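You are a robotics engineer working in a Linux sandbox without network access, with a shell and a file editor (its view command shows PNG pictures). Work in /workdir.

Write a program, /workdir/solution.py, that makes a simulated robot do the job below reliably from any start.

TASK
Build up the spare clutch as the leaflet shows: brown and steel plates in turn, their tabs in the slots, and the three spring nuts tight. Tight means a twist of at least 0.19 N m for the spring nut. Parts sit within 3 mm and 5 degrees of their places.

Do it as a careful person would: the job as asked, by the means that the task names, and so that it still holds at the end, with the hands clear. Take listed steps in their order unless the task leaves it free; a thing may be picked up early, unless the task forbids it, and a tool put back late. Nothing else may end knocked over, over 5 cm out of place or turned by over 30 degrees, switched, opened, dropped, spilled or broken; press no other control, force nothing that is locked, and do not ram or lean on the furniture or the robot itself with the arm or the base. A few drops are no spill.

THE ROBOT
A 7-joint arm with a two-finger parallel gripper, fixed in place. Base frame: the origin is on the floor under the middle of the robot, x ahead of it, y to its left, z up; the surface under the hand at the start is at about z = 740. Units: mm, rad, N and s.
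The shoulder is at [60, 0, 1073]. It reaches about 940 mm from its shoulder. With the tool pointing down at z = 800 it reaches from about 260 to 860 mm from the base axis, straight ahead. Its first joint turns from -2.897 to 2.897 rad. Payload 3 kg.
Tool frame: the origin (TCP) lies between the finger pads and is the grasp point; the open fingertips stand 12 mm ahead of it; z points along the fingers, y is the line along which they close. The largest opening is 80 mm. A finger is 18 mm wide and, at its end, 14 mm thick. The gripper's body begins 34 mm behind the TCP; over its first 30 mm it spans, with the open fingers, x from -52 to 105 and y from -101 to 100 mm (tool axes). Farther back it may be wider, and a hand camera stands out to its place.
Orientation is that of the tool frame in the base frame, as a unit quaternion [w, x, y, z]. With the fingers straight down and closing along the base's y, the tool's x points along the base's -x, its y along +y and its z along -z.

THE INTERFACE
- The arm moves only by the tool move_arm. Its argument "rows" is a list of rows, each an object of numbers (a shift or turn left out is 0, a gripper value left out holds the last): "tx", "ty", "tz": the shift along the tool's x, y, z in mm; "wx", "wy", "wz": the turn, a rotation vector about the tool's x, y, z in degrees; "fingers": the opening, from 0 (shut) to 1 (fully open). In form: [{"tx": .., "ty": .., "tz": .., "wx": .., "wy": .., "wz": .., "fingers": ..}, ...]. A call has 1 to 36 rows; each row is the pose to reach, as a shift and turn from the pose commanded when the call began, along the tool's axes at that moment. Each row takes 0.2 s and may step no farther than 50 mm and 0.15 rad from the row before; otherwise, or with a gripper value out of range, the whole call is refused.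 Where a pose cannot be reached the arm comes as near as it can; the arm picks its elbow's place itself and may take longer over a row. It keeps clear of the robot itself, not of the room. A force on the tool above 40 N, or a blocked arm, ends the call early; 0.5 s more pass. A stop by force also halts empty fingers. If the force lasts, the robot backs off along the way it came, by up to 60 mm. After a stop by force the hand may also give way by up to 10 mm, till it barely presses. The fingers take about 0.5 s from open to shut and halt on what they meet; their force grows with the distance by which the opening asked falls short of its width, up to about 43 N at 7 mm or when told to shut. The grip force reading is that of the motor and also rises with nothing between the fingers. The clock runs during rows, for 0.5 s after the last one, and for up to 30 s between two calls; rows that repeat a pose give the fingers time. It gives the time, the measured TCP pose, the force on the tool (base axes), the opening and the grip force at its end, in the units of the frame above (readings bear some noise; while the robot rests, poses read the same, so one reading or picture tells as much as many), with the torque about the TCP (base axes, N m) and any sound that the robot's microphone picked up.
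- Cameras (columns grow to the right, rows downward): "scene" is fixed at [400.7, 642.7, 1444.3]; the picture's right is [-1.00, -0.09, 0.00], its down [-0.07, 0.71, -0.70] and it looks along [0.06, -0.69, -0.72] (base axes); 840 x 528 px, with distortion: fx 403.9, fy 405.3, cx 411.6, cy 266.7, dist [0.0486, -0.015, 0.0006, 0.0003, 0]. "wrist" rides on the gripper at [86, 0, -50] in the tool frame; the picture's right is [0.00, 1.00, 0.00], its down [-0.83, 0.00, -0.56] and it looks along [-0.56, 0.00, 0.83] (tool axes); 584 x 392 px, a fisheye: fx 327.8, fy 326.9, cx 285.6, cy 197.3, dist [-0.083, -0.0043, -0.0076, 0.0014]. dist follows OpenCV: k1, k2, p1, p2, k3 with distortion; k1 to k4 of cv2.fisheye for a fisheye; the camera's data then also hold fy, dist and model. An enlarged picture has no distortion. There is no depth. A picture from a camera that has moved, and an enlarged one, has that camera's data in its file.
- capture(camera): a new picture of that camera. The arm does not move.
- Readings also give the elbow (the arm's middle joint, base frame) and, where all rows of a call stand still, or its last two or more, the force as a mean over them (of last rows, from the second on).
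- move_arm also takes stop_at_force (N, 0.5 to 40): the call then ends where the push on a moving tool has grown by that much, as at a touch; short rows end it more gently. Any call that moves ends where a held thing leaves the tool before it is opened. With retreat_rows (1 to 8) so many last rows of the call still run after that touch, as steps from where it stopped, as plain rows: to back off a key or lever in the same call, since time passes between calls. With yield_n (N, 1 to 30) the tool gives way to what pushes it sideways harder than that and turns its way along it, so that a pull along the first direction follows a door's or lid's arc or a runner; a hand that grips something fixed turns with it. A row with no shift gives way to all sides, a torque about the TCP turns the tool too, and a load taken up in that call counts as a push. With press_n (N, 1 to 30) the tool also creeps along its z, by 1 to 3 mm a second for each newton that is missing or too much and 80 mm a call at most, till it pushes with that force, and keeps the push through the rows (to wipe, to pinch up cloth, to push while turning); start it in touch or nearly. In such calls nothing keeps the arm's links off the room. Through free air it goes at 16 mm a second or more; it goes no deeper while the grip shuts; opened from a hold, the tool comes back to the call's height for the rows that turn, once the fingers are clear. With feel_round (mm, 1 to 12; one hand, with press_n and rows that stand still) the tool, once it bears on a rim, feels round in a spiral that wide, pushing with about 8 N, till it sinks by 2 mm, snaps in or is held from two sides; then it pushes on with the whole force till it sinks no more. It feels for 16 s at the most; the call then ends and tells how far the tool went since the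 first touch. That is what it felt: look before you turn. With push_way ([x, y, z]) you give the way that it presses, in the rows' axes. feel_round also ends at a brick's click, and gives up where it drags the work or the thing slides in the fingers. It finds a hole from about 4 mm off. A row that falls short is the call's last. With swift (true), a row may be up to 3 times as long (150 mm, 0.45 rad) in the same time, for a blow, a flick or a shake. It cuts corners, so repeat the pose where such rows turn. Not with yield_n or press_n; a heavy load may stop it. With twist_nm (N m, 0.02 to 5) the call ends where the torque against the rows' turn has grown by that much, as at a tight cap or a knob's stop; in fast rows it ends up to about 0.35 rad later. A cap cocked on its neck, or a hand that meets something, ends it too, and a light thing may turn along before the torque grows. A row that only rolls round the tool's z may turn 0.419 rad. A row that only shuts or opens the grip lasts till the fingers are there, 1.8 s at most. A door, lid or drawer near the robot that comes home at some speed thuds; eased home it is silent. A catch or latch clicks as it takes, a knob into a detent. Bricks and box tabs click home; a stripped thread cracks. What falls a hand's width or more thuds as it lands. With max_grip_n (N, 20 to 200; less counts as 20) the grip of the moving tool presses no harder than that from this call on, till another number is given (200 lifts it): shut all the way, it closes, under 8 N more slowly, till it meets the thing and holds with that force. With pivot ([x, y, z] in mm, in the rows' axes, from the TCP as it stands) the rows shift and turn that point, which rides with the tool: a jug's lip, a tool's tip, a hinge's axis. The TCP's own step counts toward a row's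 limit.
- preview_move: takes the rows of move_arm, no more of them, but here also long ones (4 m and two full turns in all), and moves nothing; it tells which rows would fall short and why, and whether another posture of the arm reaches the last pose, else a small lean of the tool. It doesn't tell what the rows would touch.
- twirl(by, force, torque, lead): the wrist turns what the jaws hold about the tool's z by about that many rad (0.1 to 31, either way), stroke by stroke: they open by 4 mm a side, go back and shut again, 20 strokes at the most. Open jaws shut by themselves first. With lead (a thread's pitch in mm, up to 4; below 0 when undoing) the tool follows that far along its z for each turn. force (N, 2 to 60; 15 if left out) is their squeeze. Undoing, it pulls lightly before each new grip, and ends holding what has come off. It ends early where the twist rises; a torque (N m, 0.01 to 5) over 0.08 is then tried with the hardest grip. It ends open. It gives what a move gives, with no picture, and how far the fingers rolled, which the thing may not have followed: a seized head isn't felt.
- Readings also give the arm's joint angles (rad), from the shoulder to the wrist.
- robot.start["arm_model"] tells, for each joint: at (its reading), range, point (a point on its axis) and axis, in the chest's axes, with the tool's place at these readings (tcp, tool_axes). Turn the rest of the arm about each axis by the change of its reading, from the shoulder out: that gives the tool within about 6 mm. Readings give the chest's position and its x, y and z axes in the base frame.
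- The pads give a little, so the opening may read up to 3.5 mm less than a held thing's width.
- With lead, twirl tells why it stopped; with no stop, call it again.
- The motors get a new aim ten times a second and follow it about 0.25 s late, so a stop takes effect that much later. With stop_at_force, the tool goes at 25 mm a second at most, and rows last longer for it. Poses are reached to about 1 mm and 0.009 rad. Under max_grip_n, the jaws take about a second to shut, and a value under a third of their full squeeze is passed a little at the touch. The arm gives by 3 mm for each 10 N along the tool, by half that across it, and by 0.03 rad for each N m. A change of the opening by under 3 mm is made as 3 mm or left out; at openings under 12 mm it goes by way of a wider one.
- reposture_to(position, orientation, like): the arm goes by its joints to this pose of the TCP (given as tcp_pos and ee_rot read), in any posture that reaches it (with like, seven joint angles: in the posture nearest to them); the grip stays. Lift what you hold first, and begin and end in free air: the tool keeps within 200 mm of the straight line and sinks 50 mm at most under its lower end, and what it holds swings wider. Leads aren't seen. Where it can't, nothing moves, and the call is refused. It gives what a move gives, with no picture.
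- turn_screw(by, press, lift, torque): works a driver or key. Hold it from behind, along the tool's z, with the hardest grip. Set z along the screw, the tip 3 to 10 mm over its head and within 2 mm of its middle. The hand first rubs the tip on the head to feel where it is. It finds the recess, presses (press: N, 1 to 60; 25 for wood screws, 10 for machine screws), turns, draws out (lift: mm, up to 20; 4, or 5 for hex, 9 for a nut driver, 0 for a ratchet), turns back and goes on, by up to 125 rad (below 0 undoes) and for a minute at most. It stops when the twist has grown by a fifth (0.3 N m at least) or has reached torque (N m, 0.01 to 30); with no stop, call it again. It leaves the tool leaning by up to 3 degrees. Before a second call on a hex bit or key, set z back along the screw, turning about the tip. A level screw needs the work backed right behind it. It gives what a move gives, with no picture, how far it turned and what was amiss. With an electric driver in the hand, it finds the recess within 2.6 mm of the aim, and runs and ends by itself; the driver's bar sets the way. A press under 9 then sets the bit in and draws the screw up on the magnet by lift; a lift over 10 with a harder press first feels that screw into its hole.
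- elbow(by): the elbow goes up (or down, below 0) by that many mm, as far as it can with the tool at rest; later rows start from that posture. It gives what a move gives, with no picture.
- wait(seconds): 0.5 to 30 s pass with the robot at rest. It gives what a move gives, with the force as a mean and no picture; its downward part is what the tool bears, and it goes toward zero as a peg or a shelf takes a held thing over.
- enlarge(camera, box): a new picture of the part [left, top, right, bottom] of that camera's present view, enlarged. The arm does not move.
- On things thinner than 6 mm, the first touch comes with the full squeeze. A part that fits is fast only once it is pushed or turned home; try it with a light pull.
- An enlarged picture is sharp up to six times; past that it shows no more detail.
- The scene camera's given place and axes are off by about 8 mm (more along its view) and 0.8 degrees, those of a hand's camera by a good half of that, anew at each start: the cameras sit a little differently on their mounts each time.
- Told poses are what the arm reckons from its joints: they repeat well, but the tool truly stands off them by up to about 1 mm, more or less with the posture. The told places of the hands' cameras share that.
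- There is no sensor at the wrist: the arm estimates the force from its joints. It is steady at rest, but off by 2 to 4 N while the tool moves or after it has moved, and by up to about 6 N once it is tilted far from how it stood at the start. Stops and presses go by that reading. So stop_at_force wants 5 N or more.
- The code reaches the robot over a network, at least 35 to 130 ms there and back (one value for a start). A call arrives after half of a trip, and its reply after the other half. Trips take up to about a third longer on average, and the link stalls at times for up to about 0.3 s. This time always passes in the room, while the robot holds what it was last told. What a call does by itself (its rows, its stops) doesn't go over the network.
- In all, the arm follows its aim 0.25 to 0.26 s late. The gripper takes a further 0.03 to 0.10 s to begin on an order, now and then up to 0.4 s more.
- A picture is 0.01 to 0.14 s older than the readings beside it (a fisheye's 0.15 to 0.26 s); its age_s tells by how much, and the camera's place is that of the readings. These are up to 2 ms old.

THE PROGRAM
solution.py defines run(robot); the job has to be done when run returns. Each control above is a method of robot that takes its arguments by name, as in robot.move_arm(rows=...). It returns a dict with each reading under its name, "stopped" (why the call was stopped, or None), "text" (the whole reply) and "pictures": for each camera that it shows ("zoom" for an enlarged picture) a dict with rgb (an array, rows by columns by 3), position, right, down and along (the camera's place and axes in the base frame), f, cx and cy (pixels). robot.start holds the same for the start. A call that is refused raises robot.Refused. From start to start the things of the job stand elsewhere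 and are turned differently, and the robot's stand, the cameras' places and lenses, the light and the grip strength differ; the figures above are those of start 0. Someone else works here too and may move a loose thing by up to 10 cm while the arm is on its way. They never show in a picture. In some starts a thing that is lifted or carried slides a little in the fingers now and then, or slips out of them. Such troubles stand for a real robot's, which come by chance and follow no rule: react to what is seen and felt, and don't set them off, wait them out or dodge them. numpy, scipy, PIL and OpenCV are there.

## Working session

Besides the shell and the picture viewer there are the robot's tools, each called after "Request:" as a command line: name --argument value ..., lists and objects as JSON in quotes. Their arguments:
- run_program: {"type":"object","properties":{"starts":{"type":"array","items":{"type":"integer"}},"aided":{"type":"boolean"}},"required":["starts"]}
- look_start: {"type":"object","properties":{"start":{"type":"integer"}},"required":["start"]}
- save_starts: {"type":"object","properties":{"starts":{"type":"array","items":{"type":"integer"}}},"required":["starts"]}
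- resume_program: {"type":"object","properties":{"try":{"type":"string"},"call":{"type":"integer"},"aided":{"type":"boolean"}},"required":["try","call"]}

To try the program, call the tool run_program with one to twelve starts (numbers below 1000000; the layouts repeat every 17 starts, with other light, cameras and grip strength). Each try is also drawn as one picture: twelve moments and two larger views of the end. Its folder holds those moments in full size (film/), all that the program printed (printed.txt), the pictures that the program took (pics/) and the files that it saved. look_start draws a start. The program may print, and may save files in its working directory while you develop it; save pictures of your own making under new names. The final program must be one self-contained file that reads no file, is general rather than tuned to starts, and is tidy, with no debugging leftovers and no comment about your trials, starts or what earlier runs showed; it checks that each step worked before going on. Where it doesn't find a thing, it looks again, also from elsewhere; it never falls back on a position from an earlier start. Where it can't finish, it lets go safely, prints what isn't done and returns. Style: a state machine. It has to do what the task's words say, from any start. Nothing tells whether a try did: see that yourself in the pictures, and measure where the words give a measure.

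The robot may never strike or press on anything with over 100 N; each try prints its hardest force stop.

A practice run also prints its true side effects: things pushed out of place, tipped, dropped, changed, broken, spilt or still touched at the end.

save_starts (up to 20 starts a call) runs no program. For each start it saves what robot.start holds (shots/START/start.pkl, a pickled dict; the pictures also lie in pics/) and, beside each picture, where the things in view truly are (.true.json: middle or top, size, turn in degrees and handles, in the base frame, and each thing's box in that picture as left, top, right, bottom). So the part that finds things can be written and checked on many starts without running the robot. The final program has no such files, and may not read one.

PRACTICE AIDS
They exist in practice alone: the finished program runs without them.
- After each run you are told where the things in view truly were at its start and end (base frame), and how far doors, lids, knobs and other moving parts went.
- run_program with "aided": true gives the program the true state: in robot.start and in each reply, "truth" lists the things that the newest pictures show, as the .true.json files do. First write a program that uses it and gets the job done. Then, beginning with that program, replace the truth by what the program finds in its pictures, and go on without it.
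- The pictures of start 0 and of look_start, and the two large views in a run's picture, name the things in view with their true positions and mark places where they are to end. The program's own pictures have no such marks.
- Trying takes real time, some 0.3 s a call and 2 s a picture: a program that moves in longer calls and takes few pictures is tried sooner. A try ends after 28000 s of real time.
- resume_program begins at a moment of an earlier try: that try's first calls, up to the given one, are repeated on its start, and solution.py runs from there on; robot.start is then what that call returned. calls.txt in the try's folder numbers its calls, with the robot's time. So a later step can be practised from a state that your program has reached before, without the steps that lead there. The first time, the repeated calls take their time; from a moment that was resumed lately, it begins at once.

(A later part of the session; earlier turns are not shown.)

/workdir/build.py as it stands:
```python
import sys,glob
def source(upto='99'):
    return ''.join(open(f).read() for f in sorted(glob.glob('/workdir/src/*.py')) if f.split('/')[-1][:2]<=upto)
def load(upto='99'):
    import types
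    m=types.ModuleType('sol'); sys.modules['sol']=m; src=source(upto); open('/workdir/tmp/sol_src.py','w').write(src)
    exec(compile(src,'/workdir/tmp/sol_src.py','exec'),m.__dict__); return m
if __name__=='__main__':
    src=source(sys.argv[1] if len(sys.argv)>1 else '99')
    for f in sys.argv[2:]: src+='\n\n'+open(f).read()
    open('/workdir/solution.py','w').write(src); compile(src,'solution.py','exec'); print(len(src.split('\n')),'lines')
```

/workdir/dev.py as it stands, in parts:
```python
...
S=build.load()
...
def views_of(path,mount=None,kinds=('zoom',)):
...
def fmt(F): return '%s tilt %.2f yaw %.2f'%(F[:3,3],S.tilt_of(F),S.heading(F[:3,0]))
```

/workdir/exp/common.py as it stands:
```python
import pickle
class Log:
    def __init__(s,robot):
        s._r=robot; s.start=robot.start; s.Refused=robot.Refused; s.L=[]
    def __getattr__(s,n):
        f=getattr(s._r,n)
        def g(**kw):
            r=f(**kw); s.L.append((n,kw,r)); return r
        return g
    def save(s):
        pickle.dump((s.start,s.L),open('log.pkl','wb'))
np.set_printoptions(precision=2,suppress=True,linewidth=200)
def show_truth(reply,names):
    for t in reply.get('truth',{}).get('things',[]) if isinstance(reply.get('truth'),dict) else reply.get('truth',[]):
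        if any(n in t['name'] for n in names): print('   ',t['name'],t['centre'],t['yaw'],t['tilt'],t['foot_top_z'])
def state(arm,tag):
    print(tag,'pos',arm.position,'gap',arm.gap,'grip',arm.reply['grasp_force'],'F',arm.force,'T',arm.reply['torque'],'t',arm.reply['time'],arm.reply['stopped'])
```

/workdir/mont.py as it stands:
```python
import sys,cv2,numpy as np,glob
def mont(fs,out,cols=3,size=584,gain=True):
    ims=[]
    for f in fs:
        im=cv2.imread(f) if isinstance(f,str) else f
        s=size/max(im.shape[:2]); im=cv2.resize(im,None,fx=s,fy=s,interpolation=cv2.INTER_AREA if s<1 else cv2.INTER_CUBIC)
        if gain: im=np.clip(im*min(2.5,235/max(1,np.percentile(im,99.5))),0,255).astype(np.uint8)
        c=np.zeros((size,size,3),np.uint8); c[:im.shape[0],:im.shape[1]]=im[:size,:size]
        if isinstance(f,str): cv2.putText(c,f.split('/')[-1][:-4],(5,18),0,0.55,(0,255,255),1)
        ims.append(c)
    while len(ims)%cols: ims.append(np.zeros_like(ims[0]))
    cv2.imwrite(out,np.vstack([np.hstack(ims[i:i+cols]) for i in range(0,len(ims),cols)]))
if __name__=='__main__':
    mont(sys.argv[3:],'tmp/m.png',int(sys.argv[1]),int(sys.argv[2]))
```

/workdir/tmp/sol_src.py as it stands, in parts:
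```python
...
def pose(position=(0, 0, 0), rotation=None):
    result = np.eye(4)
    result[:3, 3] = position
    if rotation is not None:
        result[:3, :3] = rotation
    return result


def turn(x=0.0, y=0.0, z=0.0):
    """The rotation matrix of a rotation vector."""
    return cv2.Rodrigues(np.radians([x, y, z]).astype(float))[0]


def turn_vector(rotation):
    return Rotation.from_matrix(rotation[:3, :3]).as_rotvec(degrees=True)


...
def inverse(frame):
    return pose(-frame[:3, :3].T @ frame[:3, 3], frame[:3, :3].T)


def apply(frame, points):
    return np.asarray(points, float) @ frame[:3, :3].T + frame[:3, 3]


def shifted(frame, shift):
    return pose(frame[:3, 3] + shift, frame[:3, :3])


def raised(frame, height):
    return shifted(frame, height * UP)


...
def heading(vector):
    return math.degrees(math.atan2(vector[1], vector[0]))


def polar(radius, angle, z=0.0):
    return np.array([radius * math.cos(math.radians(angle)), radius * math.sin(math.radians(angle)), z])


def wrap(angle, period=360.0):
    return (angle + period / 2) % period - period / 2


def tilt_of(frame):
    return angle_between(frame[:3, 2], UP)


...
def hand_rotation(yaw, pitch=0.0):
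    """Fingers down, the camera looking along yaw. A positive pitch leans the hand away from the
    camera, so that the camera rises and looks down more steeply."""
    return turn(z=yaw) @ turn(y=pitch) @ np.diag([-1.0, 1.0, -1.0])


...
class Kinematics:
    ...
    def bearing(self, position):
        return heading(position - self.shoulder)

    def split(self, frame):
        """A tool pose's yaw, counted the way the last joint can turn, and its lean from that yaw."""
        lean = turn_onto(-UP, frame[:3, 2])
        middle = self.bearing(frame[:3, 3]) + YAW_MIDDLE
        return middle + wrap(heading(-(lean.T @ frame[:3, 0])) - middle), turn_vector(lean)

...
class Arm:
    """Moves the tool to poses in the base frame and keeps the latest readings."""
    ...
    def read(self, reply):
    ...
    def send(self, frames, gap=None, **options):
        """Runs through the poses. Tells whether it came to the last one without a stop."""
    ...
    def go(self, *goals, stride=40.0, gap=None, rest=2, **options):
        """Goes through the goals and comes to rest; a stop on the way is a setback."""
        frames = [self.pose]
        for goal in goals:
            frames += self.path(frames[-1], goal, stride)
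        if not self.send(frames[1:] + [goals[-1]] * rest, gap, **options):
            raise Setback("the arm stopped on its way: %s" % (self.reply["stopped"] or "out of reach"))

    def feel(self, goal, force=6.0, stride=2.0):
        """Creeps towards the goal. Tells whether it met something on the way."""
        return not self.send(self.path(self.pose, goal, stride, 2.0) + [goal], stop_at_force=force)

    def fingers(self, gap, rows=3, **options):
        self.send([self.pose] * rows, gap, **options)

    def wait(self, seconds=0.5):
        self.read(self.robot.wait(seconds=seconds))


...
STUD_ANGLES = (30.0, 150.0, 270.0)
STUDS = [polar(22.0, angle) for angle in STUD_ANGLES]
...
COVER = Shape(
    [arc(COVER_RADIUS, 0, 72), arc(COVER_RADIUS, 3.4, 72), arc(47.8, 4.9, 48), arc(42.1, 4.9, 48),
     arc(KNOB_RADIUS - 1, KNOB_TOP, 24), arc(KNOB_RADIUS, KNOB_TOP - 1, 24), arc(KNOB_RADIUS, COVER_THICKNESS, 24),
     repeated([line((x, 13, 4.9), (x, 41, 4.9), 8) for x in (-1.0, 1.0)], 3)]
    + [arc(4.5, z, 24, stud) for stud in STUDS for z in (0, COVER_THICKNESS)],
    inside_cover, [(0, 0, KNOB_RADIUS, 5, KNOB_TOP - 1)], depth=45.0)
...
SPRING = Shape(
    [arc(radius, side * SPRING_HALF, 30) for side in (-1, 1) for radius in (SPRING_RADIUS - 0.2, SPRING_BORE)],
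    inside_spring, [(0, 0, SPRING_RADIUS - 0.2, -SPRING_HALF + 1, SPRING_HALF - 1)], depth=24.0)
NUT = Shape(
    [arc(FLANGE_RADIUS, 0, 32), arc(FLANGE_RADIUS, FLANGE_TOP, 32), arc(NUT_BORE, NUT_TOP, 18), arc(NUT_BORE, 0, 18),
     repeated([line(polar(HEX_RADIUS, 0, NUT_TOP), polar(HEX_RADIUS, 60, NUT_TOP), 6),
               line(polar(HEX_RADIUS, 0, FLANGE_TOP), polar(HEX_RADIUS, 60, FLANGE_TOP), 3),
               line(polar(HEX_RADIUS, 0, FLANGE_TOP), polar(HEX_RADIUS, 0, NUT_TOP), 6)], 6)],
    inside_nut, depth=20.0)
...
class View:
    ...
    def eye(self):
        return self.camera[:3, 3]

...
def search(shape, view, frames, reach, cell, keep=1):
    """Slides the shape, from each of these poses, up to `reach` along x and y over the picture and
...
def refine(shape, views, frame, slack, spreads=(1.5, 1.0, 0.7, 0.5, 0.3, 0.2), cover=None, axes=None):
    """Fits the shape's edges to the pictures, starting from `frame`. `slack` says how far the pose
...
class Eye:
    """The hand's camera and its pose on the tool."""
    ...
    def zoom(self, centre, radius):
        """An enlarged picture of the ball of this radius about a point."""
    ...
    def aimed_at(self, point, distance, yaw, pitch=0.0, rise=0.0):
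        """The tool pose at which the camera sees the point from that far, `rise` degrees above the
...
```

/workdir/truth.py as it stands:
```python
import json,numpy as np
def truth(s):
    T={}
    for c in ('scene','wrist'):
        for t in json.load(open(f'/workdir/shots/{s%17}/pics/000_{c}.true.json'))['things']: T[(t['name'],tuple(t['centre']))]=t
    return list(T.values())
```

```bash
cd /workdir; cat > src/45_calib.py <<'EOF'
def locate(shape, view, frames, reach, cell, slack, tries=3):
    """Searches from these poses and fits the best few finds. Gives the best pose and its quality."""
    found = [frame for _, frame in search(shape, view, frames, reach, cell, tries)]
    found = [search(shape, view, [frame], 6 * cell, cell)[0][1] for frame in found]
    return max((refine(shape, [view], frame, slack) for frame in found), key=lambda pair: pair[1])


def calibrate(sightings, mount):
    """The camera's pose on the tool and the basket's in the room, from pairs of the tool's pose and
    the basket's pose as the camera saw it. Also gives the worst misfit."""
    first = sightings[0][0] @ mount @ sightings[0][1]
    marks = np.array([polar(50.0, angle, 15.0) for angle in (0, 90, 180, 270)])

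    def unpack(values):
        return (mount @ pose(values[:3], turn(*values[3:6])),
                pose(first[:3, 3] + values[6:9], turn(z=heading(first[:, 0]) + values[9])))

    def misfits(values):
        camera, basket = unpack(values)
        return np.array([apply(tool @ camera @ seen, marks) - apply(basket, marks) for tool, seen in sightings])

    def residuals(values):
        return np.r_[misfits(values).ravel() / 0.3, values[:3] / 6.0, values[3:6] / 0.6]

    values = optimize.least_squares(residuals, np.zeros(10), loss="soft_l1").x
    return (*unpack(values), np.linalg.norm(misfits(values), axis=-1).mean(axis=1))


EOF
cat > t1.py <<'EOF'
from dev import *
for s,B in ((0,(572.85,-10.2,784.3,0.07)),(4,(504.9,526.3,783.8,44.4))):
    st,V,mount=views_of(f'runs/007_start{s}/log.pkl')
    sg=[]
    for v in V[:16]:
        t=time.time()
        c=np.array(B[:3])+(12,-9,0)
        fr=[S.pose(c,S.turn(z=B[3]+y)) for y in (-3,0,3)]
        F,q=S.locate(S.BASKET,v,fr,30,0.8,[5,5,5,1,1,3])
        print(fmt(F),'q %.2f'%q,'%.2f'%(time.time()-t), arm if 0 else S.turn_vector(v.tool@S.pose(rotation=S.hand_rotation(0).T)))
        if q>0.55: sg.append((v.tool,S.inverse(v.camera)@F))
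    M,Bk,e=S.calibrate(sg,mount); print(M,fmt(Bk),e)
    np.save(f'tmp/mount{s}.npy',M)
    for sub in ([0,2,7,4,8],[0,2,7,3],[1,2,7,8]):
        M2,Bk,e=S.calibrate([sg[i] for i in sub],mount); print(M2[:3,3],S.turn_vector(S.inverse(M)@M2),fmt(Bk),e, S.apply(M2@S.inverse(M),(0,0,10)))
EOF
python3 t1.py
```

```text
[572.57 -16.53 782.85] tilt 0.34 yaw 0.38 q 0.71 0.56 [-0.11 -0.11 -1.03]
[568.01 -13.87 782.88] tilt 0.29 yaw 0.29 q 0.72 0.56 [ -0.24   0.   -51.03]
[566.72  -8.85 782.84] tilt 0.32 yaw 0.49 q 0.77 0.54 [  -0.13   -0.13 -100.71]
[567.58 -13.48 783.13] tilt 0.15 yaw 0.49 q 0.76 0.54 [  8.8   18.68 -50.57]
[571.53 -16.28 783.51] tilt 0.29 yaw 0.69 q 0.74 0.56 [ 0.23 33.1  -1.16]
[572.91 -16.6  782.9 ] tilt 0.38 yaw 0.28 q 0.73 0.52 [ -0.23 -19.81  -0.92]
[577.43 -14.55 782.99] tilt 0.35 yaw 0.45 q 0.70 0.55 [ 0.   -0.12 49.03]
[579.06  -9.51 783.06] tilt 0.32 yaw 0.49 q 0.74 0.54 [ 0.13  0.13 99.08]
[577.11 -14.65 783.01] tilt 0.29 yaw 0.55 q 0.76 0.58 [-8.43 18.53 48.57]
[572.49 -16.5  783.18] tilt 0.30 yaw 0.50 q 0.69 0.58 [-0.23  0.   -0.69]
[572.3  -16.32 782.96] tilt 0.32 yaw 0.46 q 0.71 0.57 [-0.23  0.   -0.69]
[571.9  -16.45 783.12] tilt 0.17 yaw 0.51 q 0.74 0.57 [ 0.11 15.06 -0.69]
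[572.86 -16.22 783.27] tilt 0.34 yaw 0.43 q 0.71 0.57 [ 0.23 -0.11 -0.92]
[572.   -16.73 782.68] tilt 0.31 yaw 0.49 q 0.73 0.57 [ 0.   -0.11 -0.92]
[572.55 -16.84 782.94] tilt 0.33 yaw 0.53 q 0.74 0.58 [ 0.   -0.11 -0.92]
[572.64 -16.58 782.93] tilt 0.30 yaw 0.50 q 0.70 0.57 [ 0.   -0.11 -0.92]
[[ -0.    -0.83  -0.56  86.24]
 [  1.    -0.     0.     6.17]
 [ -0.    -0.56   0.83 -52.78]
 [  0.     0.     0.     1.  ]] [572.84 -10.23 784.52] tilt 0.00 yaw 0.14 [0.19 0.27 0.14 0.1  0.25 0.16 0.09 0.13 0.28 0.17 0.16 0.15 0.4  0.26 0.13 0.38]
[ 86.19   5.82 -53.11] [ 0.05  0.1  -0.24] [572.85 -10.18 784.73] tilt 0.00 yaw 0.42 [0.16 0.11 0.19 0.2  0.23] [-0.02 -0.02  9.74]
[ 86.3    6.04 -52.94] [ 0.    0.04 -0.19] [572.87 -10.25 784.65] tilt 0.00 yaw 0.30 [0.11 0.1  0.18 0.09] [0.05 0.06 9.83]
[ 86.28   5.8  -52.36] [ 0.01  0.09 -0.23] [572.87 -10.22 784.04] tilt 0.00 yaw 0.36 [0.18 0.14 0.2  0.1 ] [ 0.03 -0.06 10.43]
[502.41 521.61 784.45] tilt 0.31 yaw 44.86 q 0.68 0.51 [ 0.12  0.   46.16]
[499.45 525.26 784.2 ] tilt 0.37 yaw 44.78 q 0.72 0.53 [ 0.23  0.   -3.55]
[500.62 529.85 784.37] tilt 0.30 yaw 44.79 q 0.76 0.55 [  0.12   0.   -53.59]
[499.95 525.38 785.94] tilt 0.27 yaw 44.74 q 0.76 0.54 [ 0.81 20.05 -3.69]
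[501.14 523.66 786.51] tilt 0.07 yaw 44.82 q 0.76 0.52 [-6.04 25.8  20.45]
[500.7  523.05 781.96] tilt 0.43 yaw 44.55 q 0.73 0.47 [  3.6  -26.63  21.16]
[504.45 521.08 784.23] tilt 0.37 yaw 44.74 q 0.69 0.54 [-2.94 -6.73 71.24]
[508.57 522.45 784.64] tilt 0.33 yaw 44.67 q 0.69 0.55 [ -6.26  -5.15 120.9 ]
[504.56 521.17 786.26] tilt 0.34 yaw 44.79 q 0.75 0.57 [-15.44  10.91  69.62]
[500.26 522.98 783.84] tilt 0.44 yaw 44.81 q 0.69 0.51 [-0.23 -6.69 21.22]
[500.49 522.76 784.02] tilt 0.48 yaw 44.76 q 0.69 0.51 [-0.23 -6.69 21.22]
[500.75 522.89 785.07] tilt 0.28 yaw 44.69 q 0.71 0.52 [-2.77  7.84 20.98]
[500.49 522.6  784.09] tilt 0.44 yaw 44.64 q 0.74 0.52 [ 0.   -6.81 21.  ]
[500.35 523.09 783.52] tilt 0.32 yaw 44.82 q 0.69 0.52 [-0.23 -6.92 21.11]
[500.43 522.75 783.79] tilt 0.35 yaw 44.71 q 0.71 0.49 [-0.23 -6.92 21.11]
[500.76 523.09 783.98] tilt 0.37 yaw 44.72 q 0.70 0.49 [-0.23 -6.92 21.11]
[[ -0.    -0.83  -0.56  81.61]
 [  1.    -0.01   0.    -0.34]
 [ -0.    -0.56   0.83 -50.35]
 [  0.     0.     0.     1.  ]] [504.87 526.3  783.82] tilt 0.00 yaw 44.47 [0.23 0.19 0.18 0.28 0.29 0.12 0.25 0.24 0.32 0.18 0.34 0.33 0.26 0.14 0.08 0.27]
[ 81.63  -0.78 -50.54] [-0.01  0.11 -0.28] [504.93 526.36 784.05] tilt 0.00 yaw 44.78 [0.17 0.1  0.25 0.24 0.32] [ 0.01 -0.1   9.79]
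[ 81.74  -0.75 -50.34] [-0.04  0.1  -0.28] [504.86 526.36 783.84] tilt 0.00 yaw 44.75 [0.26 0.1  0.14 0.15] [ 0.09 -0.09  9.95]
[ 81.73  -0.89 -50.45] [-0.06  0.15 -0.3 ] [504.89 526.33 784.02] tilt 0.00 yaw 44.79 [0.14 0.06 0.22 0.33] [ 0.05 -0.13  9.81]
```

```bash
cd /workdir; python3 - <<'EOF'
import numpy as np
M=np.load('tmp/mount0.npy')
open('exp/m0.py','w').write('MOUNT0=np.array(%r)\n'%M.tolist())
EOF
cat > exp/e2.py <<'EOF'
def run(robot):
    robot=Log(robot); arm=Arm(robot); eye=Eye(robot,arm); eye.mount=MOUNT0
    B=pose((572.84,-10.23,784.5),turn(z=0.14))
    def snap(p,r,names=()):
        arm.wait(0.5); v=eye.zoom(np.array(p,float),r)
        if names:
            rep=robot.capture(camera='wrist'); show_truth(rep,names)
        return v
    def fmt(F): return '%s tilt %.2f yaw %.2f'%(F[:3,3],tilt_of(F),heading(F[:3,0]))
    def nearyaw(y,p,period):
        mid=arm.kinematics.bearing(p)+20
        return mid+wrap(y-mid,period)
    # cover
    c=np.array([636,-199,757.])
    arm.go(eye.aimed_at(c,200,-17,15),gap=45); v=snap(c,70)
    F,q=locate(COVER,v,[pose(c,turn(z=y)) for y in range(0,120,4)],10,0.7,[3,3,1,1,1,4]); print(fmt(F),q)
    F=pose(F[:3,3],turn(z=heading(F[:3,0])))
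    y=nearyaw(heading(F[:3,0])+90,c,120)   # camera looks along +y of the cover (between two studs)
    F=pose(F[:3,3],turn(z=y-90))
    G=pose(apply(F,(0,-4.5,8+12)),hand_rotation(y))
    arm.go(raised(G,60),gap=36); arm.go(G,stride=10); arm.fingers(0); state(arm,'cover')
    held=inverse(arm.pose)@F
    arm.go(raised(G,120)); v=snap(apply(arm.pose@held,(0,0,5)),60)
    F2,q=refine(COVER,[v],arm.pose@held,[2,2,2,2,2,2]); print('in hand',fmt(inverse(arm.pose@held)@F2),q)
    held=inverse(arm.pose)@F2
    T=B@pose((0,0,12),turn(z=nearyaw(90,B[:3,3],120)-90))@inverse(held)
    arm.go(raised(T,70)); arm.go(raised(T,38),stride=10); snap(B[:3,3]+(0,0,40),60)
    print(arm.feel(raised(T,-2))); state(arm,'cover down'); print(arm.position-T[:3,3])
    arm.fingers(30); arm.go(raised(arm.pose,80),stride=15); snap(B[:3,3]+(0,0,20),70,('pressure',))
    # springs
    for k,c in enumerate([(367,-141,758.),(513,-133,758.),(523,-428,749.)]):
        c=np.array(c); stud=apply(B,STUDS[k]); y=arm.kinematics.bearing(c)
        G=pose(c+(0,0,12-3),hand_rotation(y))
        arm.go(raised(G,130),gap=28); arm.go(raised(G,45)); v=snap(c,25)
        F,q=locate(SPRING,v,[pose(c)],5,0.3,[2,2,0.5,1,1,1]); print(fmt(F),q)
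        G[:2,3]=F[:2,3]
        arm.go(G,stride=10); arm.fingers(0,max_grip_n=20); state(arm,'spring')
        held=inverse(arm.pose)@pose((*F[:2,3],c[2]))
        arm.go(raised(G,130)); v=snap(apply(arm.pose@held,(0,0,0)),25)
        F2,q=refine(SPRING,[v],arm.pose@held,[1,1,1,2,2,1]); print('in hand',fmt(inverse(arm.pose@held)@F2),q)
        T=pose(stud+(0,0,15.6+9),hand_rotation(nearyaw(STUD_ANGLES[k],stud,180)))
        T=shifted(T,-T[:3,:3]@held[:3,3])
        arm.go(raised(T,70)); arm.go(raised(T,35),stride=10); snap(stud+(0,0,48),25)
        print(arm.feel(raised(T,1))); state(arm,'spring down'); print(arm.position-T[:3,3])
        arm.fingers(22); arm.go(raised(arm.pose,70),stride=15); snap(B[:3,3]+(0,0,25),45,('red',))
    # one nut
    c=np.array([428,-136,749.]); stud=apply(B,STUDS[0])
    y=arm.kinematics.bearing(c); G=pose(c+(0,0,3.5+12),hand_rotation(y))
    arm.go(raised(G,130),gap=24); arm.go(raised(G,45)); v=snap(c+(0,0,5),20)
    F,q=locate(NUT,v,[pose(c,turn(z=a)) for a in range(0,60,6)],5,0.25,[2,2,0.5,1,1,5]); print(fmt(F),q)
    G=pose((*F[:2,3],G[2,3]),hand_rotation(nearyaw(heading(F[:3,0]),c,60)))
    arm.go(raised(G,25)); arm.go(G,stride=8); arm.fingers(0,max_grip_n=200); state(arm,'nut')
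    held=inverse(arm.pose)@pose((*F[:2,3],c[2]),turn(z=heading(F[:3,0])))
    arm.go(raised(G,130)); v=snap(apply(arm.pose@held,(0,0,5)),20)
    F2,q=refine(NUT,[v],arm.pose@held,[1,1,1,2,2,1]); print('in hand',fmt(inverse(arm.pose@held)@F2),q)
    T=pose(stud+(0,0,46),hand_rotation(0)); T=shifted(T,-T[:3,:3]@held[:3,3])
    arm.go(raised(T,50)); arm.go(raised(T,4),stride=10); snap(stud+(0,0,48),25)
    print(arm.feel(raised(T,-20),stride=1)); state(arm,'nut down'); print(arm.position-T[:3,3]); snap(stud+(0,0,45),25,('nut',))
    for i in range(5):
        r=arm.read(robot.twirl(by=12.0,force=20,torque=0.25,lead=1.0)); print(r['text']); state(arm,'twirl'); snap(stud+(0,0,42),25,('nut',))
    robot.save()
EOF
python3 build.py 45 exp/common.py exp/m0.py exp/e2.py
```

```text
812 lines
```

Request:
run_program --starts '[0]' --aided true

```text
start 0: the program ran to its end; ended at 364 s after 114 calls; force stops 0; side effects: none; picture: runs/011_start0/film.png
truly, at the start (base frame, mm): clutch basket middle [573.0, -10.0, 785.0], turned -180.0 degrees; brown friction plate middle [405.0, 203.0, 758.0], turned -79.0 degrees; steel clutch plate middle [376.0, 347.0, 758.0], turned -79.0 degrees; brown friction plate middle [520.0, 375.0, 758.0], turned -79.0 degrees; steel clutch plate middle [548.0, 232.0, 758.0], turned -79.0 degrees; brown friction plate middle [590.0, -343.0, 758.0], turned -90.0 degrees; clutch pusher middle [591.0, -349.0, 756.0], turned -95.0 degrees; pressure plate middle [636.0, -199.0, 767.0], turned 97.0 degrees; red clutch spring middle [367.0, -141.0, 758.0], turned 73.0 degrees; red clutch spring middle [513.0, -133.0, 758.0], turned -79.0 degrees; red clutch spring middle [523.0, -428.0, 749.0], turned 24.0 degrees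; spring nut middle [428.0, -136.0, 754.0], turned -56.0 degrees; spring nut middle [466.0, -359.0, 754.0], turned 66.0 degrees; spring nut middle [450.0, -210.0, 754.0], turned 104.0 degrees; clutch plate board middle [462.0, 289.0, 748.0], turned -79.0 degrees
truly, at the end (base frame, mm): clutch basket middle [572.0, -9.0, 785.0], turned -179.0 degrees; brown friction plate middle [405.0, 203.0, 758.0], turned -79.0 degrees; steel clutch plate middle [376.0, 347.0, 758.0], turned -79.0 degrees; brown friction plate middle [520.0, 375.0, 758.0], turned -79.0 degrees; steel clutch plate middle [548.0, 232.0, 758.0], turned -79.0 degrees; pressure plate middle [572.0, -9.0, 806.0], turned 61.0 degrees; red clutch spring middle [591.0, 1.0, 809.0], turned 128.0 degrees; red clutch spring middle [553.0, 1.0, 809.0], turned -97.0 degrees; red clutch spring middle [572.0, -31.0, 809.0], turned 158.0 degrees; spring nut middle [591.0, 2.0, 823.0], turned -34.0 degrees; spring nut middle [465.0, -357.0, 754.0], turned 65.0 degrees; spring nut middle [451.0, -208.0, 754.0], turned 103.0 degrees; clutch leaflet middle [822.0, 43.0, 873.0], turned -89.0 degrees; clutch spring board middle [516.0, -266.0, 750.0], turned -91.0 degrees; clutch plate board middle [462.0, 289.0, 748.0], turned -79.0 degrees; yellow nut driver middle [397.0, -301.0, 764.0], turned -91.0 degrees
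s [592.    1.6 836.2] gap 17.6 grip 0.1 F [ 0.28 -0.16  1.26] T [0.14, -0.05, -0.03] t 229.4 None
    spring nut [591.0, 1.0, 826.0] 33.0 0 [820.0, 831.0]
    spring nut [465.0, -357.0, 754.0] 65.0 0 [749.0, 760.0]
    spring nut [451.0, -208.0, 754.0] 103.0 0 [749.0, 760.0]
time: 276.3
tcp_pos: [591.8, 0.9, 834.6]
ee_rot: [-0.006, 0.679, 0.734, 0.005]
force: [2.1, -0.6, 0.7]
mean force: [2.05, -0.58, 0.67]
torque: [0.05, 0.31, -0.05]
finger_gap: 17.6
grasp_force: 0.2
joint angles: [0.382, 0.387, -0.36, 2.276, 0.304, 0.522, 1.276]
elbow: [247.9, 44.1, 1337.1]
chest position: [0.0, 0.1, 1073.0]
chest axes: [[1.0, 0.0, 0.0], [0.0, 1.0, 0.0], [0.0, 0.0, 1.0]]
fingers rolled: 12.008
strokes: 5
twirl pos [591.8   0.9 834.6] gap 17.6 grip 0.2 F [ 2.05 -0.58  0.67] T [0.05, 0.31, -0.05] t 276.3 None
    spring nut [591.0, 2.0, 824.0] 64.0 0 [818.0, 829.0]
    spring nut [465.0, -357.0, 754.0] 65.0 0 [749.0, 760.0]
    spring nut [451.0, -208.0, 754.0] 103.0 0 [749.0, 760.0]
time: 311.9
tcp_pos: [591.6, 1.3, 834.6]
ee_rot: [-0.004, 0.044, 0.999, 0.007]
force: [0.5, -1.1, 0.6]
mean force: [0.53, -1.12, 0.61]
torque: [0.12, -0.07, -0.01]
finger_gap: 17.3
grasp_force: 0.0
joint angles: [0.072, 0.361, -0.066, 2.281, 0.079, 0.51, 0.028]
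elbow: [248.9, 7.9, 1340.0]
chest position: [0.0, 0.1, 1073.0]
chest axes: [[1.0, 0.0, 0.0], [0.0, 1.0, 0.0], [0.0, 0.0, 1.0]]
fingers rolled: 4.765
strokes: 4
stopped: the twist at the wrist rose to the torque asked for
twirl pos [591.6   1.3 834.6] gap 17.3 grip 0.0 F [ 0.53 -1.12  0.61] T [0.12, -0.07, -0.01] t 311.9 the twist at the wrist rose to the torque asked for
    spring nut [591.0, 2.0, 823.0] -34.0 0 [818.0, 829.0]
    spring nut [465.0, -357.0, 754.0] 65.0 0 [749.0, 760.0]
    spring nut [451.0, -208.0, 754.0] 103.0 0 [749.0, 760.0]
time: 363.1
tcp_pos: [590.6, 1.2, 836.2]
ee_rot: [-0.001, -0.24, 0.971, 0.009]
force: [0.9, 0.1, 0.9]
mean force: [0.87, 0.1, 0.88]
torque: [-0.11, 0.2, -0.05]
finger_gap: 17.6
grasp_force: 0.0
joint angles: [-0.058, 0.356, 0.054, 2.285, -0.005, 0.51, -0.485]
elbow: [247.0, -6.1, 1340.9]
chest position: [0.0, 0.1, 1073.0]
chest axes: [[1.0, 0.0, 0.0], [0.0, 1.0, 0.0], [0.0, 0.0, 1.0]]
fingers rolled: 12.008
strokes: 6
twirl pos [590.6   1.2 836.2] gap 17.6 grip 0.0 F [0.87 0.1  0.88] T [-0.11, 0.2, -0.05] t 363.1 None
    spring nut [591.0, 2.0, 823.0] -34.0 0 [818.0, 829.0]
    spring nut [465.0, -357.0, 754.0] 65.0 0 [749.0, 760.0]
    spring nut [451.0, -208.0, 754.0] 103.0 0 [749.0, 760.0]
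```

```bash
cd /workdir; grep -v -E "^(ee_rot|force|elbow|chest|joint|grasp_force|tcp_pos|finger_gap|mean force|torque|time)" runs/011_start0/printed.txt; ls runs/011_start0/pics/*zoom.png | wc -l; python3 mont.py 6 300 runs/011_start0/pics/*zoom.png
```

```text
[ 636.7  -199.41  757.01] tilt 0.19 yaw 36.51 0.7417614124011804
cover pos [ 631.9 -199.5  776.4] gap 22.1 grip 43.0 F [ 0.32 -0.92  2.11] T [0.07, 0.07, -0.12] t 11.2 None
in hand [-0.19  0.13  0.39] tilt 0.47 yaw -0.17 0.5672734895806573
True
cover down pos [569.   -7.5 815.7] gap 22.1 grip 42.8 F [ 0.3 -3.2  0.5] T [0.09, 0.03, 0.06] t 25.2 stopped in row 23: the force on the tool changed by as much as was asked; the commanded pose now lies on the row's line, as far along as the tool got
[ 0.2  -0.05  0.2 ]
    pressure plate [572.0, -10.0, 806.0] 60.0 0 [796.0, 816.0]
[ 367.53 -141.22  757.43] tilt 0.28 yaw -0.00 0.6549566892386339
spring pos [ 367.3 -141.8  767.1] gap 14.7 grip 17.2 F [-0.14 -1.66  1.73] T [0.12, -0.12, 0.14] t 40.0 None
in hand [ 0.92 -1.11 -0.95] tilt 0.20 yaw -0.00 0.7425192437582224
False
spring down pos [592.6   0.4 819.5] gap 14.7 grip 16.9 F [ 0.  -0.6  0.4] T [0.0, 0.11, 0.06] t 54.1 None
[0.4  0.11 1.3 ]
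    red clutch spring [592.0, 0.0, 809.0] 128.0 0 [800.0, 818.0]
    red clutch spring [513.0, -133.0, 758.0] -79.0 0 [749.0, 767.0]
    red clutch spring [523.0, -428.0, 749.0] 24.0 0 [740.0, 758.0]
[ 513.72 -133.3   757.27] tilt 0.16 yaw -0.00 0.6854396649153387
spring pos [ 514.8 -134.8  773.5] gap 13.4 grip 18.0 F [-3.22  0.14 19.07] T [-0.22, 0.35, 0.04] t 68.9 None
in hand [ 0.76 -1.36 -0.42] tilt 0.89 yaw -0.01 0.6824721029906434
False
spring down pos [554.4  -0.2 825.7] gap 13.4 grip 17.4 F [-1.   2.7  0.9] T [0.22, 0.01, 0.07] t 81.8 None
[0.04 0.8  1.1 ]
    red clutch spring [592.0, 0.0, 809.0] 128.0 0 [800.0, 818.0]
    red clutch spring [553.0, 1.0, 809.0] -97.0 0 [800.0, 818.0]
    red clutch spring [523.0, -428.0, 749.0] 24.0 0 [740.0, 758.0]
[ 523.65 -429.    748.46] tilt 0.31 yaw -0.01 0.686305680444072
spring pos [ 524.6 -429.2  761.8] gap 13.8 grip 17.0 F [-0.59  1.39  7.56] T [0.26, -0.14, 0.02] t 97.7 None
in hand [ 1.23 -0.36 -1.06] tilt 1.22 yaw -0.01 0.7683098662791363
True
spring down pos [572.6 -31.3 835.7] gap 13.8 grip 17.1 F [0.  0.5 0.3] T [-0.04, -0.08, -0.07] t 112.2 stopped in row 14: the force on the tool changed by as much as was asked; the commanded pose now lies on the row's line, as far along as the tool got
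[ 0.37  0.02 13.81]
    red clutch spring [592.0, 0.0, 809.0] 128.0 0 [800.0, 818.0]
    red clutch spring [553.0, 1.0, 809.0] -97.0 0 [800.0, 818.0]
    red clutch spring [573.0, -32.0, 809.0] 158.0 0 [800.0, 818.0]
[ 430.81 -134.47  749.15] tilt 0.45 yaw 33.37 0.7569511256021424
nut pos [ 431.1 -134.   764.9] gap 9.3 grip 43.0 F [-0.09 -1.43  1.25] T [0.01, 0.07, -0.03] t 128.9 None
in hand [ 0.65 -0.13 -0.18] tilt 0.63 yaw -0.05 0.8388817647751375
True
nut down pos [592.1   1.1 839.9] gap 9.3 grip 42.4 F [ 0.2 -0.9  1.3] T [0.04, 0.07, 0.12] t 141.1 stopped in row 13: the force on the tool changed by as much as was asked; the commanded pose now lies on the row's line, as far along as the tool got
[ 0.19 -0.27 -6.5 ]
    spring nut [591.0, 1.0, 829.0] -30.0 0 [824.0, 835.0]
    spring nut [465.0, -357.0, 754.0] 65.0 0 [749.0, 760.0]
    spring nut [451.0, -208.0, 754.0] 103.0 0 [749.0, 760.0]
fingers rolled: 12.008
strokes: 6
twirl pos [591.8   0.9 837.7] gap 17.6 grip 0.1 F [ 0.01 -1.06  2.08] T [0.2, 0.01, 0.0] t 189.3 None
    spring nut [591.0, 1.0, 827.0] 2.0 0 [822.0, 833.0]
    spring nut [465.0, -357.0, 754.0] 65.0 0 [749.0, 760.0]
    spring nut [451.0, -208.0, 754.0] 103.0 0 [749.0, 760.0]
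fingers rolled: 12.008
strokes: 5
twirl pos [592.    1.6 836.2] gap 17.6 grip 0.1 F [ 0.28 -0.16  1.26] T [0.14, -0.05, -0.03] t 229.4 None
    spring nut [591.0, 1.0, 826.0] 33.0 0 [820.0, 831.0]
    spring nut [465.0, -357.0, 754.0] 65.0 0 [749.0, 760.0]
    spring nut [451.0, -208.0, 754.0] 103.0 0 [749.0, 760.0]
fingers rolled: 12.008
strokes: 5
twirl pos [591.8   0.9 834.6] gap 17.6 grip 0.2 F [ 2.05 -0.58  0.67] T [0.05, 0.31, -0.05] t 276.3 None
    spring nut [591.0, 2.0, 824.0] 64.0 0 [818.0, 829.0]
    spring nut [465.0, -357.0, 754.0] 65.0 0 [749.0, 760.0]
    spring nut [451.0, -208.0, 754.0] 103.0 0 [749.0, 760.0]
fingers rolled: 4.765
strokes: 4
stopped: the twist at the wrist rose to the torque asked for
twirl pos [591.6   1.3 834.6] gap 17.3 grip 0.0 F [ 0.53 -1.12  0.61] T [0.12, -0.07, -0.01] t 311.9 the twist at the wrist rose to the torque asked for
    spring nut [591.0, 2.0, 823.0] -34.0 0 [818.0, 829.0]
    spring nut [465.0, -357.0, 754.0] 65.0 0 [749.0, 760.0]
    spring nut [451.0, -208.0, 754.0] 103.0 0 [749.0, 760.0]
fingers rolled: 12.008
strokes: 6
twirl pos [590.6   1.2 836.2] gap 17.6 grip 0.0 F [0.87 0.1  0.88] T [-0.11, 0.2, -0.05] t 363.1 None
    spring nut [591.0, 2.0, 823.0] -34.0 0 [818.0, 829.0]
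    spring nut [465.0, -357.0, 754.0] 65.0 0 [749.0, 760.0]
    spring nut [451.0, -208.0, 754.0] 103.0 0 [749.0, 760.0]
25
```

View /workdir/tmp/m.png

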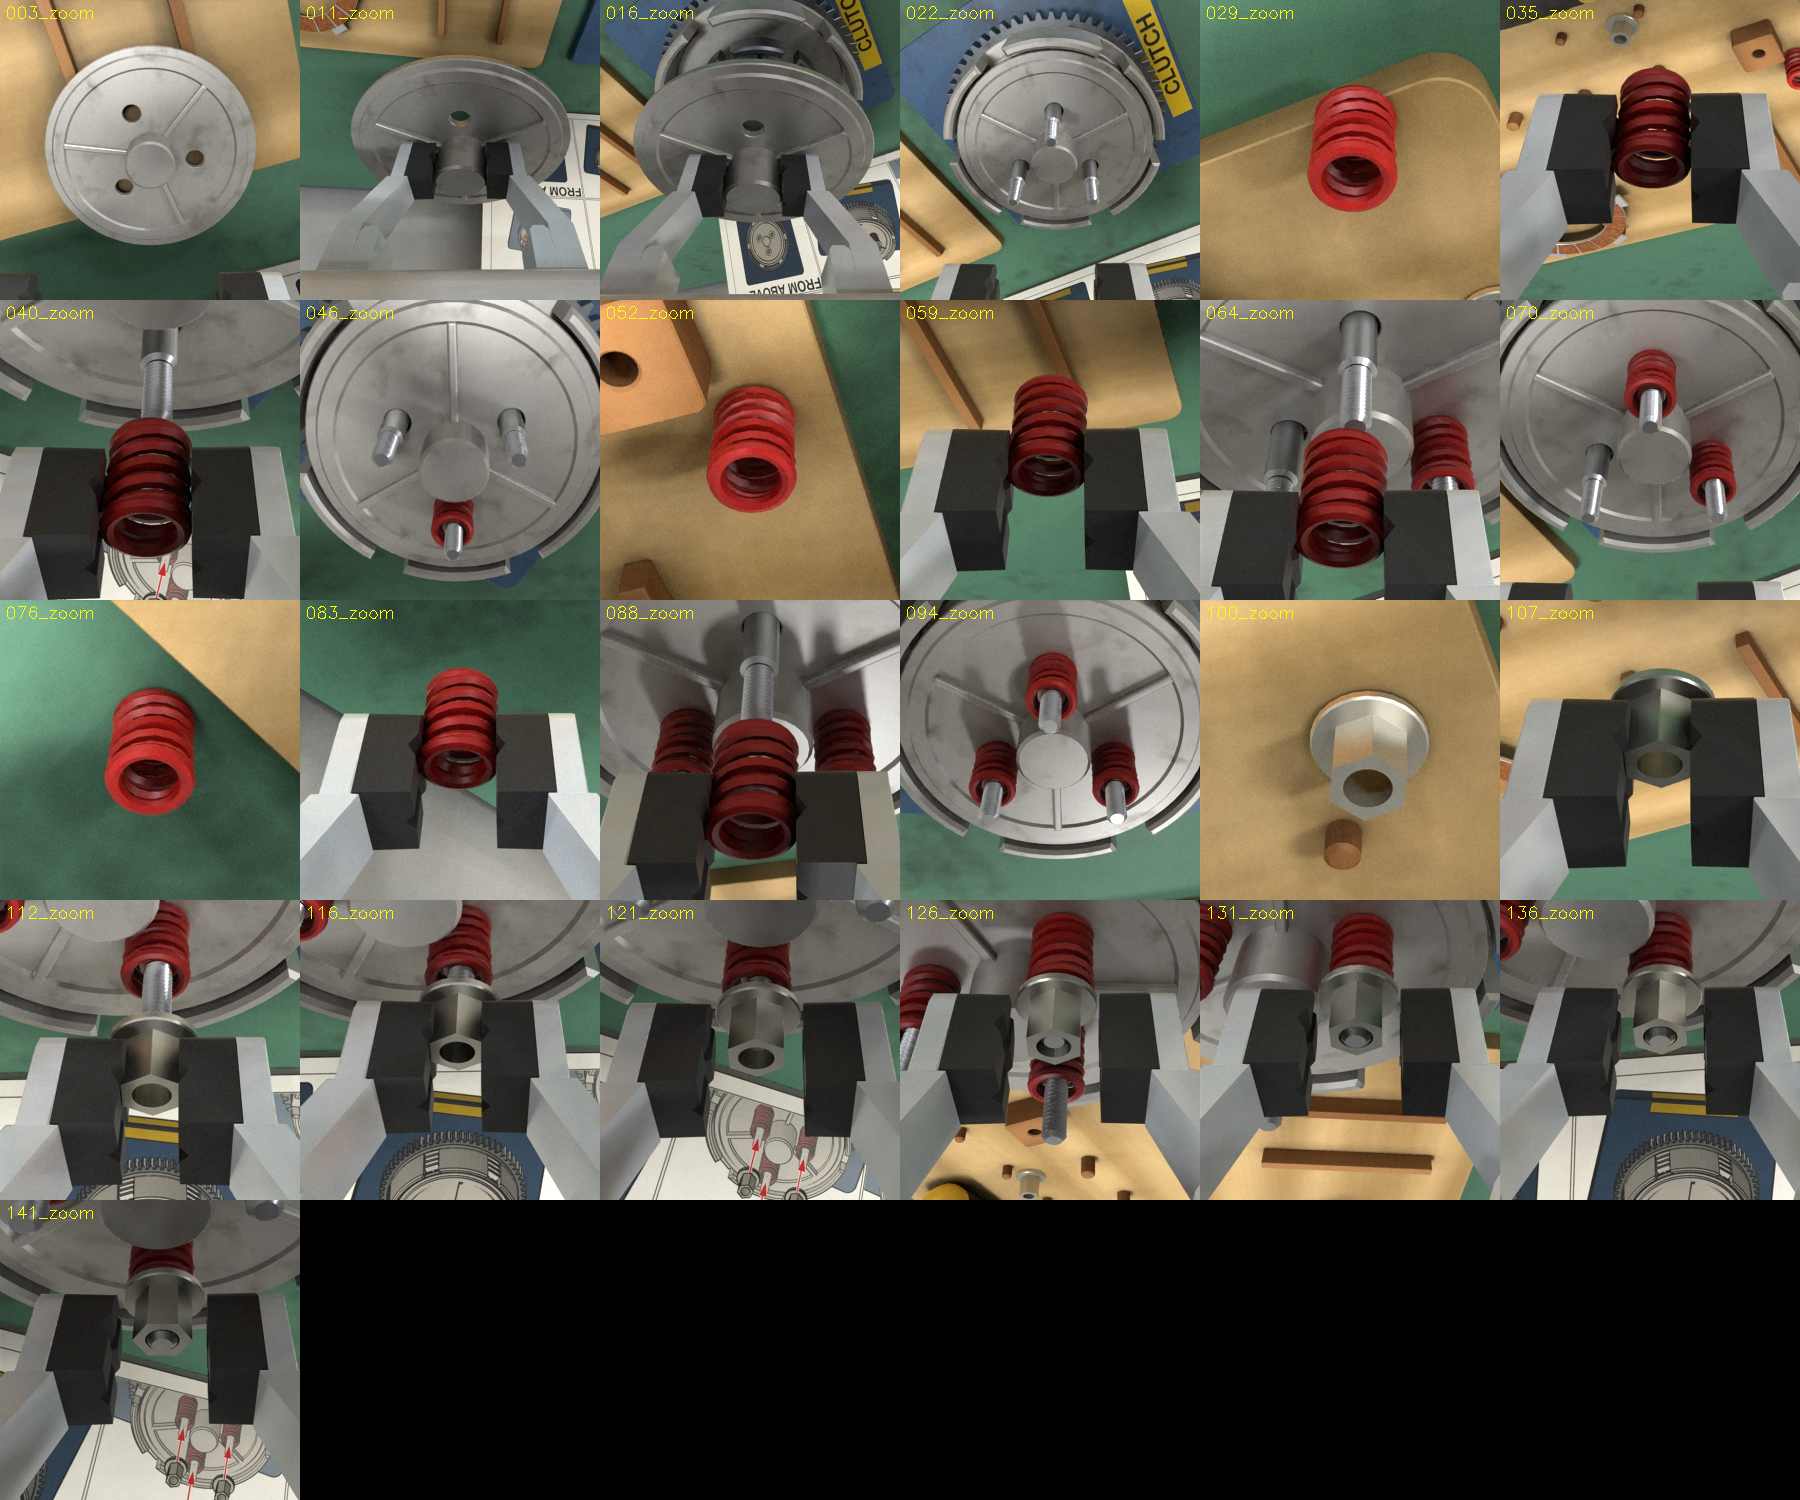

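```bash
cd /workdir; tail -32 runs/011_start0/calls.txt | cut -c1-200; python3 - <<'EOF'
import pickle
st,L=pickle.load(open('runs/011_start0/log.pkl','rb'))
for i,(n,kw,r) in enumerate(L):
    if n=='twirl': print(i,{k:v for k,v in r.items() if k not in('pictures','text','truth')})
EOF
```

```text
83 128.9 s move_arm
84 130.9 s move_arm
85 132.0 s wait
86 132.1 s enlarge
87 134.5 s move_arm
88 136.7 s move_arm
89 137.8 s wait
90 137.9 s enlarge
91 141.1 s move_arm
92 142.2 s wait
93 142.2 s enlarge
94 142.3 s capture
95 189.3 s twirl
96 190.4 s wait
97 190.5 s enlarge
98 190.6 s capture
99 229.4 s twirl
100 230.5 s wait
101 230.6 s enlarge
102 230.7 s capture
103 276.3 s twirl
104 277.4 s wait
105 277.5 s enlarge
106 277.6 s capture
107 311.9 s twirl
108 313.0 s wait
109 313.1 s enlarge
110 313.2 s capture
111 363.1 s twirl
112 364.1 s wait
113 364.2 s enlarge
114 364.4 s capture
94 {'stopped': None, 'time': 189.3, 'tcp_pos': [591.8, 0.9, 837.7], 'ee_rot': [-0.003, -0.272, 0.962, 0.003], 'force': [0.0, -1.1, 2.1], 'mean force': [0.01, -1.06, 2.08], 'torque': [0.2, 0.01, 0.0], 'finger_gap': 17.6, 'grasp_force': 0.1, 'joint angles': [0.119, 0.356, -0.11, 2.281, 0.087, 0.515, -0.613], 'elbow': [247.1, 13.0, 1340.9], 'chest position': [0.0, 0.1, 1073.0], 'chest axes': [[1.0, 0.0, 0.0], [0.0, 1.0, 0.0], [0.0, 0.0, 1.0]], 'fingers rolled': 12.008, 'strokes': 6}
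98 {'stopped': None, 'time': 229.4, 'tcp_pos': [592.0, 1.6, 836.2], 'ee_rot': [-0.004, 0.854, 0.52, 0.002], 'force': [0.1, -0.3, 1.3], 'mean force': [0.28, -0.16, 1.26], 'torque': [0.14, -0.05, -0.03], 'finger_gap': 17.6, 'grasp_force': 0.1, 'joint angles': [0.497, 0.403, -0.469, 2.272, 0.37, 0.539, 1.789], 'elbow': [245.8, 59.1, 1335.0], 'chest position': [0.0, 0.1, 1073.0], 'chest axes': [[1.0, 0.0, 0.0], [0.0, 1.0, 0.0], [0.0, 0.0, 1.0]], 'fingers rolled': 12.008, 'strokes': 5}
102 {'stopped': None, 'time': 276.3, 'tcp_pos': [591.8, 0.9, 834.6], 'ee_rot': [-0.006, 0.679, 0.734, 0.005], 'force': [2.1, -0.6, 0.7], 'mean force': [2.05, -0.58, 0.67], 'torque': [0.05, 0.31, -0.05], 'finger_gap': 17.6, 'grasp_force': 0.2, 'joint angles': [0.382, 0.387, -0.36, 2.276, 0.304, 0.522, 1.276], 'elbow': [247.9, 44.1, 1337.1], 'chest position': [0.0, 0.1, 1073.0], 'chest axes': [[1.0, 0.0, 0.0], [0.0, 1.0, 0.0], [0.0, 0.0, 1.0]], 'fingers rolled': 12.008, 'strokes': 5}
106 {'stopped': 'the twist at the wrist rose to the torque asked for', 'time': 311.9, 'tcp_pos': [591.6, 1.3, 834.6], 'ee_rot': [-0.004, 0.044, 0.999, 0.007], 'force': [0.5, -1.1, 0.6], 'mean force': [0.53, -1.12, 0.61], 'torque': [0.12, -0.07, -0.01], 'finger_gap': 17.3, 'grasp_force': 0.0, 'joint angles': [0.072, 0.361, -0.066, 2.281, 0.079, 0.51, 0.028], 'elbow': [248.9, 7.9, 1340.0], 'chest position': [0.0, 0.1, 1073.0], 'chest axes': [[1.0, 0.0, 0.0], [0.0, 1.0, 0.0], [0.0, 0.0, 1.0]], 'fingers rolled': 4.765, 'strokes': 4}
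110 {'stopped': None, 'time': 363.1, 'tcp_pos': [590.6, 1.2, 836.2], 'ee_rot': [-0.001, -0.24, 0.971, 0.009], 'force': [0.9, 0.1, 0.9], 'mean force': [0.87, 0.1, 0.88], 'torque': [-0.11, 0.2, -0.05], 'finger_gap': 17.6, 'grasp_force': 0.0, 'joint angles': [-0.058, 0.356, 0.054, 2.285, -0.005, 0.51, -0.485], 'elbow': [247.0, -6.1, 1340.9], 'chest position': [0.0, 0.1, 1073.0], 'chest axes': [[1.0, 0.0, 0.0], [0.0, 1.0, 0.0], [0.0, 0.0, 1.0]], 'fingers rolled': 12.008, 'strokes': 6}
```

```bash
cd /workdir; cat > exp/e3.py <<'EOF'
def run(robot):
    robot=Log(robot); arm=Arm(robot)
    pic=robot.capture(camera='wrist'); robot.start['pictures']=pic['pictures']; eye=Eye(robot,arm); eye.mount=MOUNT0
    def fmt(F): return '%s tilt %.2f yaw %.2f'%(F[:3,3],tilt_of(F),heading(F[:3,0]))
    c=np.array([591.8,0.9,818.0])
    def nut():
        arm.wait(0.5); v=eye.zoom(c+(0,0,6),18)
        F,q=locate(NUT,v,[pose(c,turn(z=a)) for a in range(0,60,6)],3,0.25,[2,2,1,1,1,5])
        tr=[t for t in robot.capture(camera='wrist')['truth'] if 'nut' in t['name'] and t['centre'][2]>800]
        print('nut',fmt(F),'%.2f'%q,[(t['yaw'],t['centre']) for t in tr]); return F
    for stroke in range(3):
        arm.go(raised(arm.pose,15),gap=20,stride=8)
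        F=nut()
        y=150+wrap(heading(F[:3,0])-150,60)
        G=pose((*F[:2,3],818+3.5+12),hand_rotation(y))
        arm.go(raised(G,15)); arm.go(G,stride=5); arm.wait(0.5); print('free',arm.reply['torque'],arm.force); arm.fingers(0); state(arm,'grip')
        done=False
        for a in range(10,200,10):
            T=pose(G[:3,3]-(0,0,a/360),hand_rotation(y-a))
            arm.send([T,T,T]); arm.wait(0.5)
            tz=arm.reply['torque'][2]
            tr=[t['yaw'] for t in robot.capture(camera='wrist')['truth'] if 'nut' in t['name'] and t['centre'][2]>800]
            print(a,'yaw %.1f'%arm.kinematics.split(arm.pose)[0],'Tz',tz,'F',arm.force,'gap',arm.gap,tr,[k for k in arm.reply if 'sound' in k])
            if arm.gap>10.8 or abs(tz)>0.6: done=True; break
        arm.fingers(20); arm.wait(0.5); print('open',arm.reply['torque'])
        if done: break
    arm.go(raised(arm.pose,15),stride=8); nut()
    robot.save()
EOF
python3 build.py 45 exp/common.py exp/m0.py exp/e3.py
```

```text
779 lines
```

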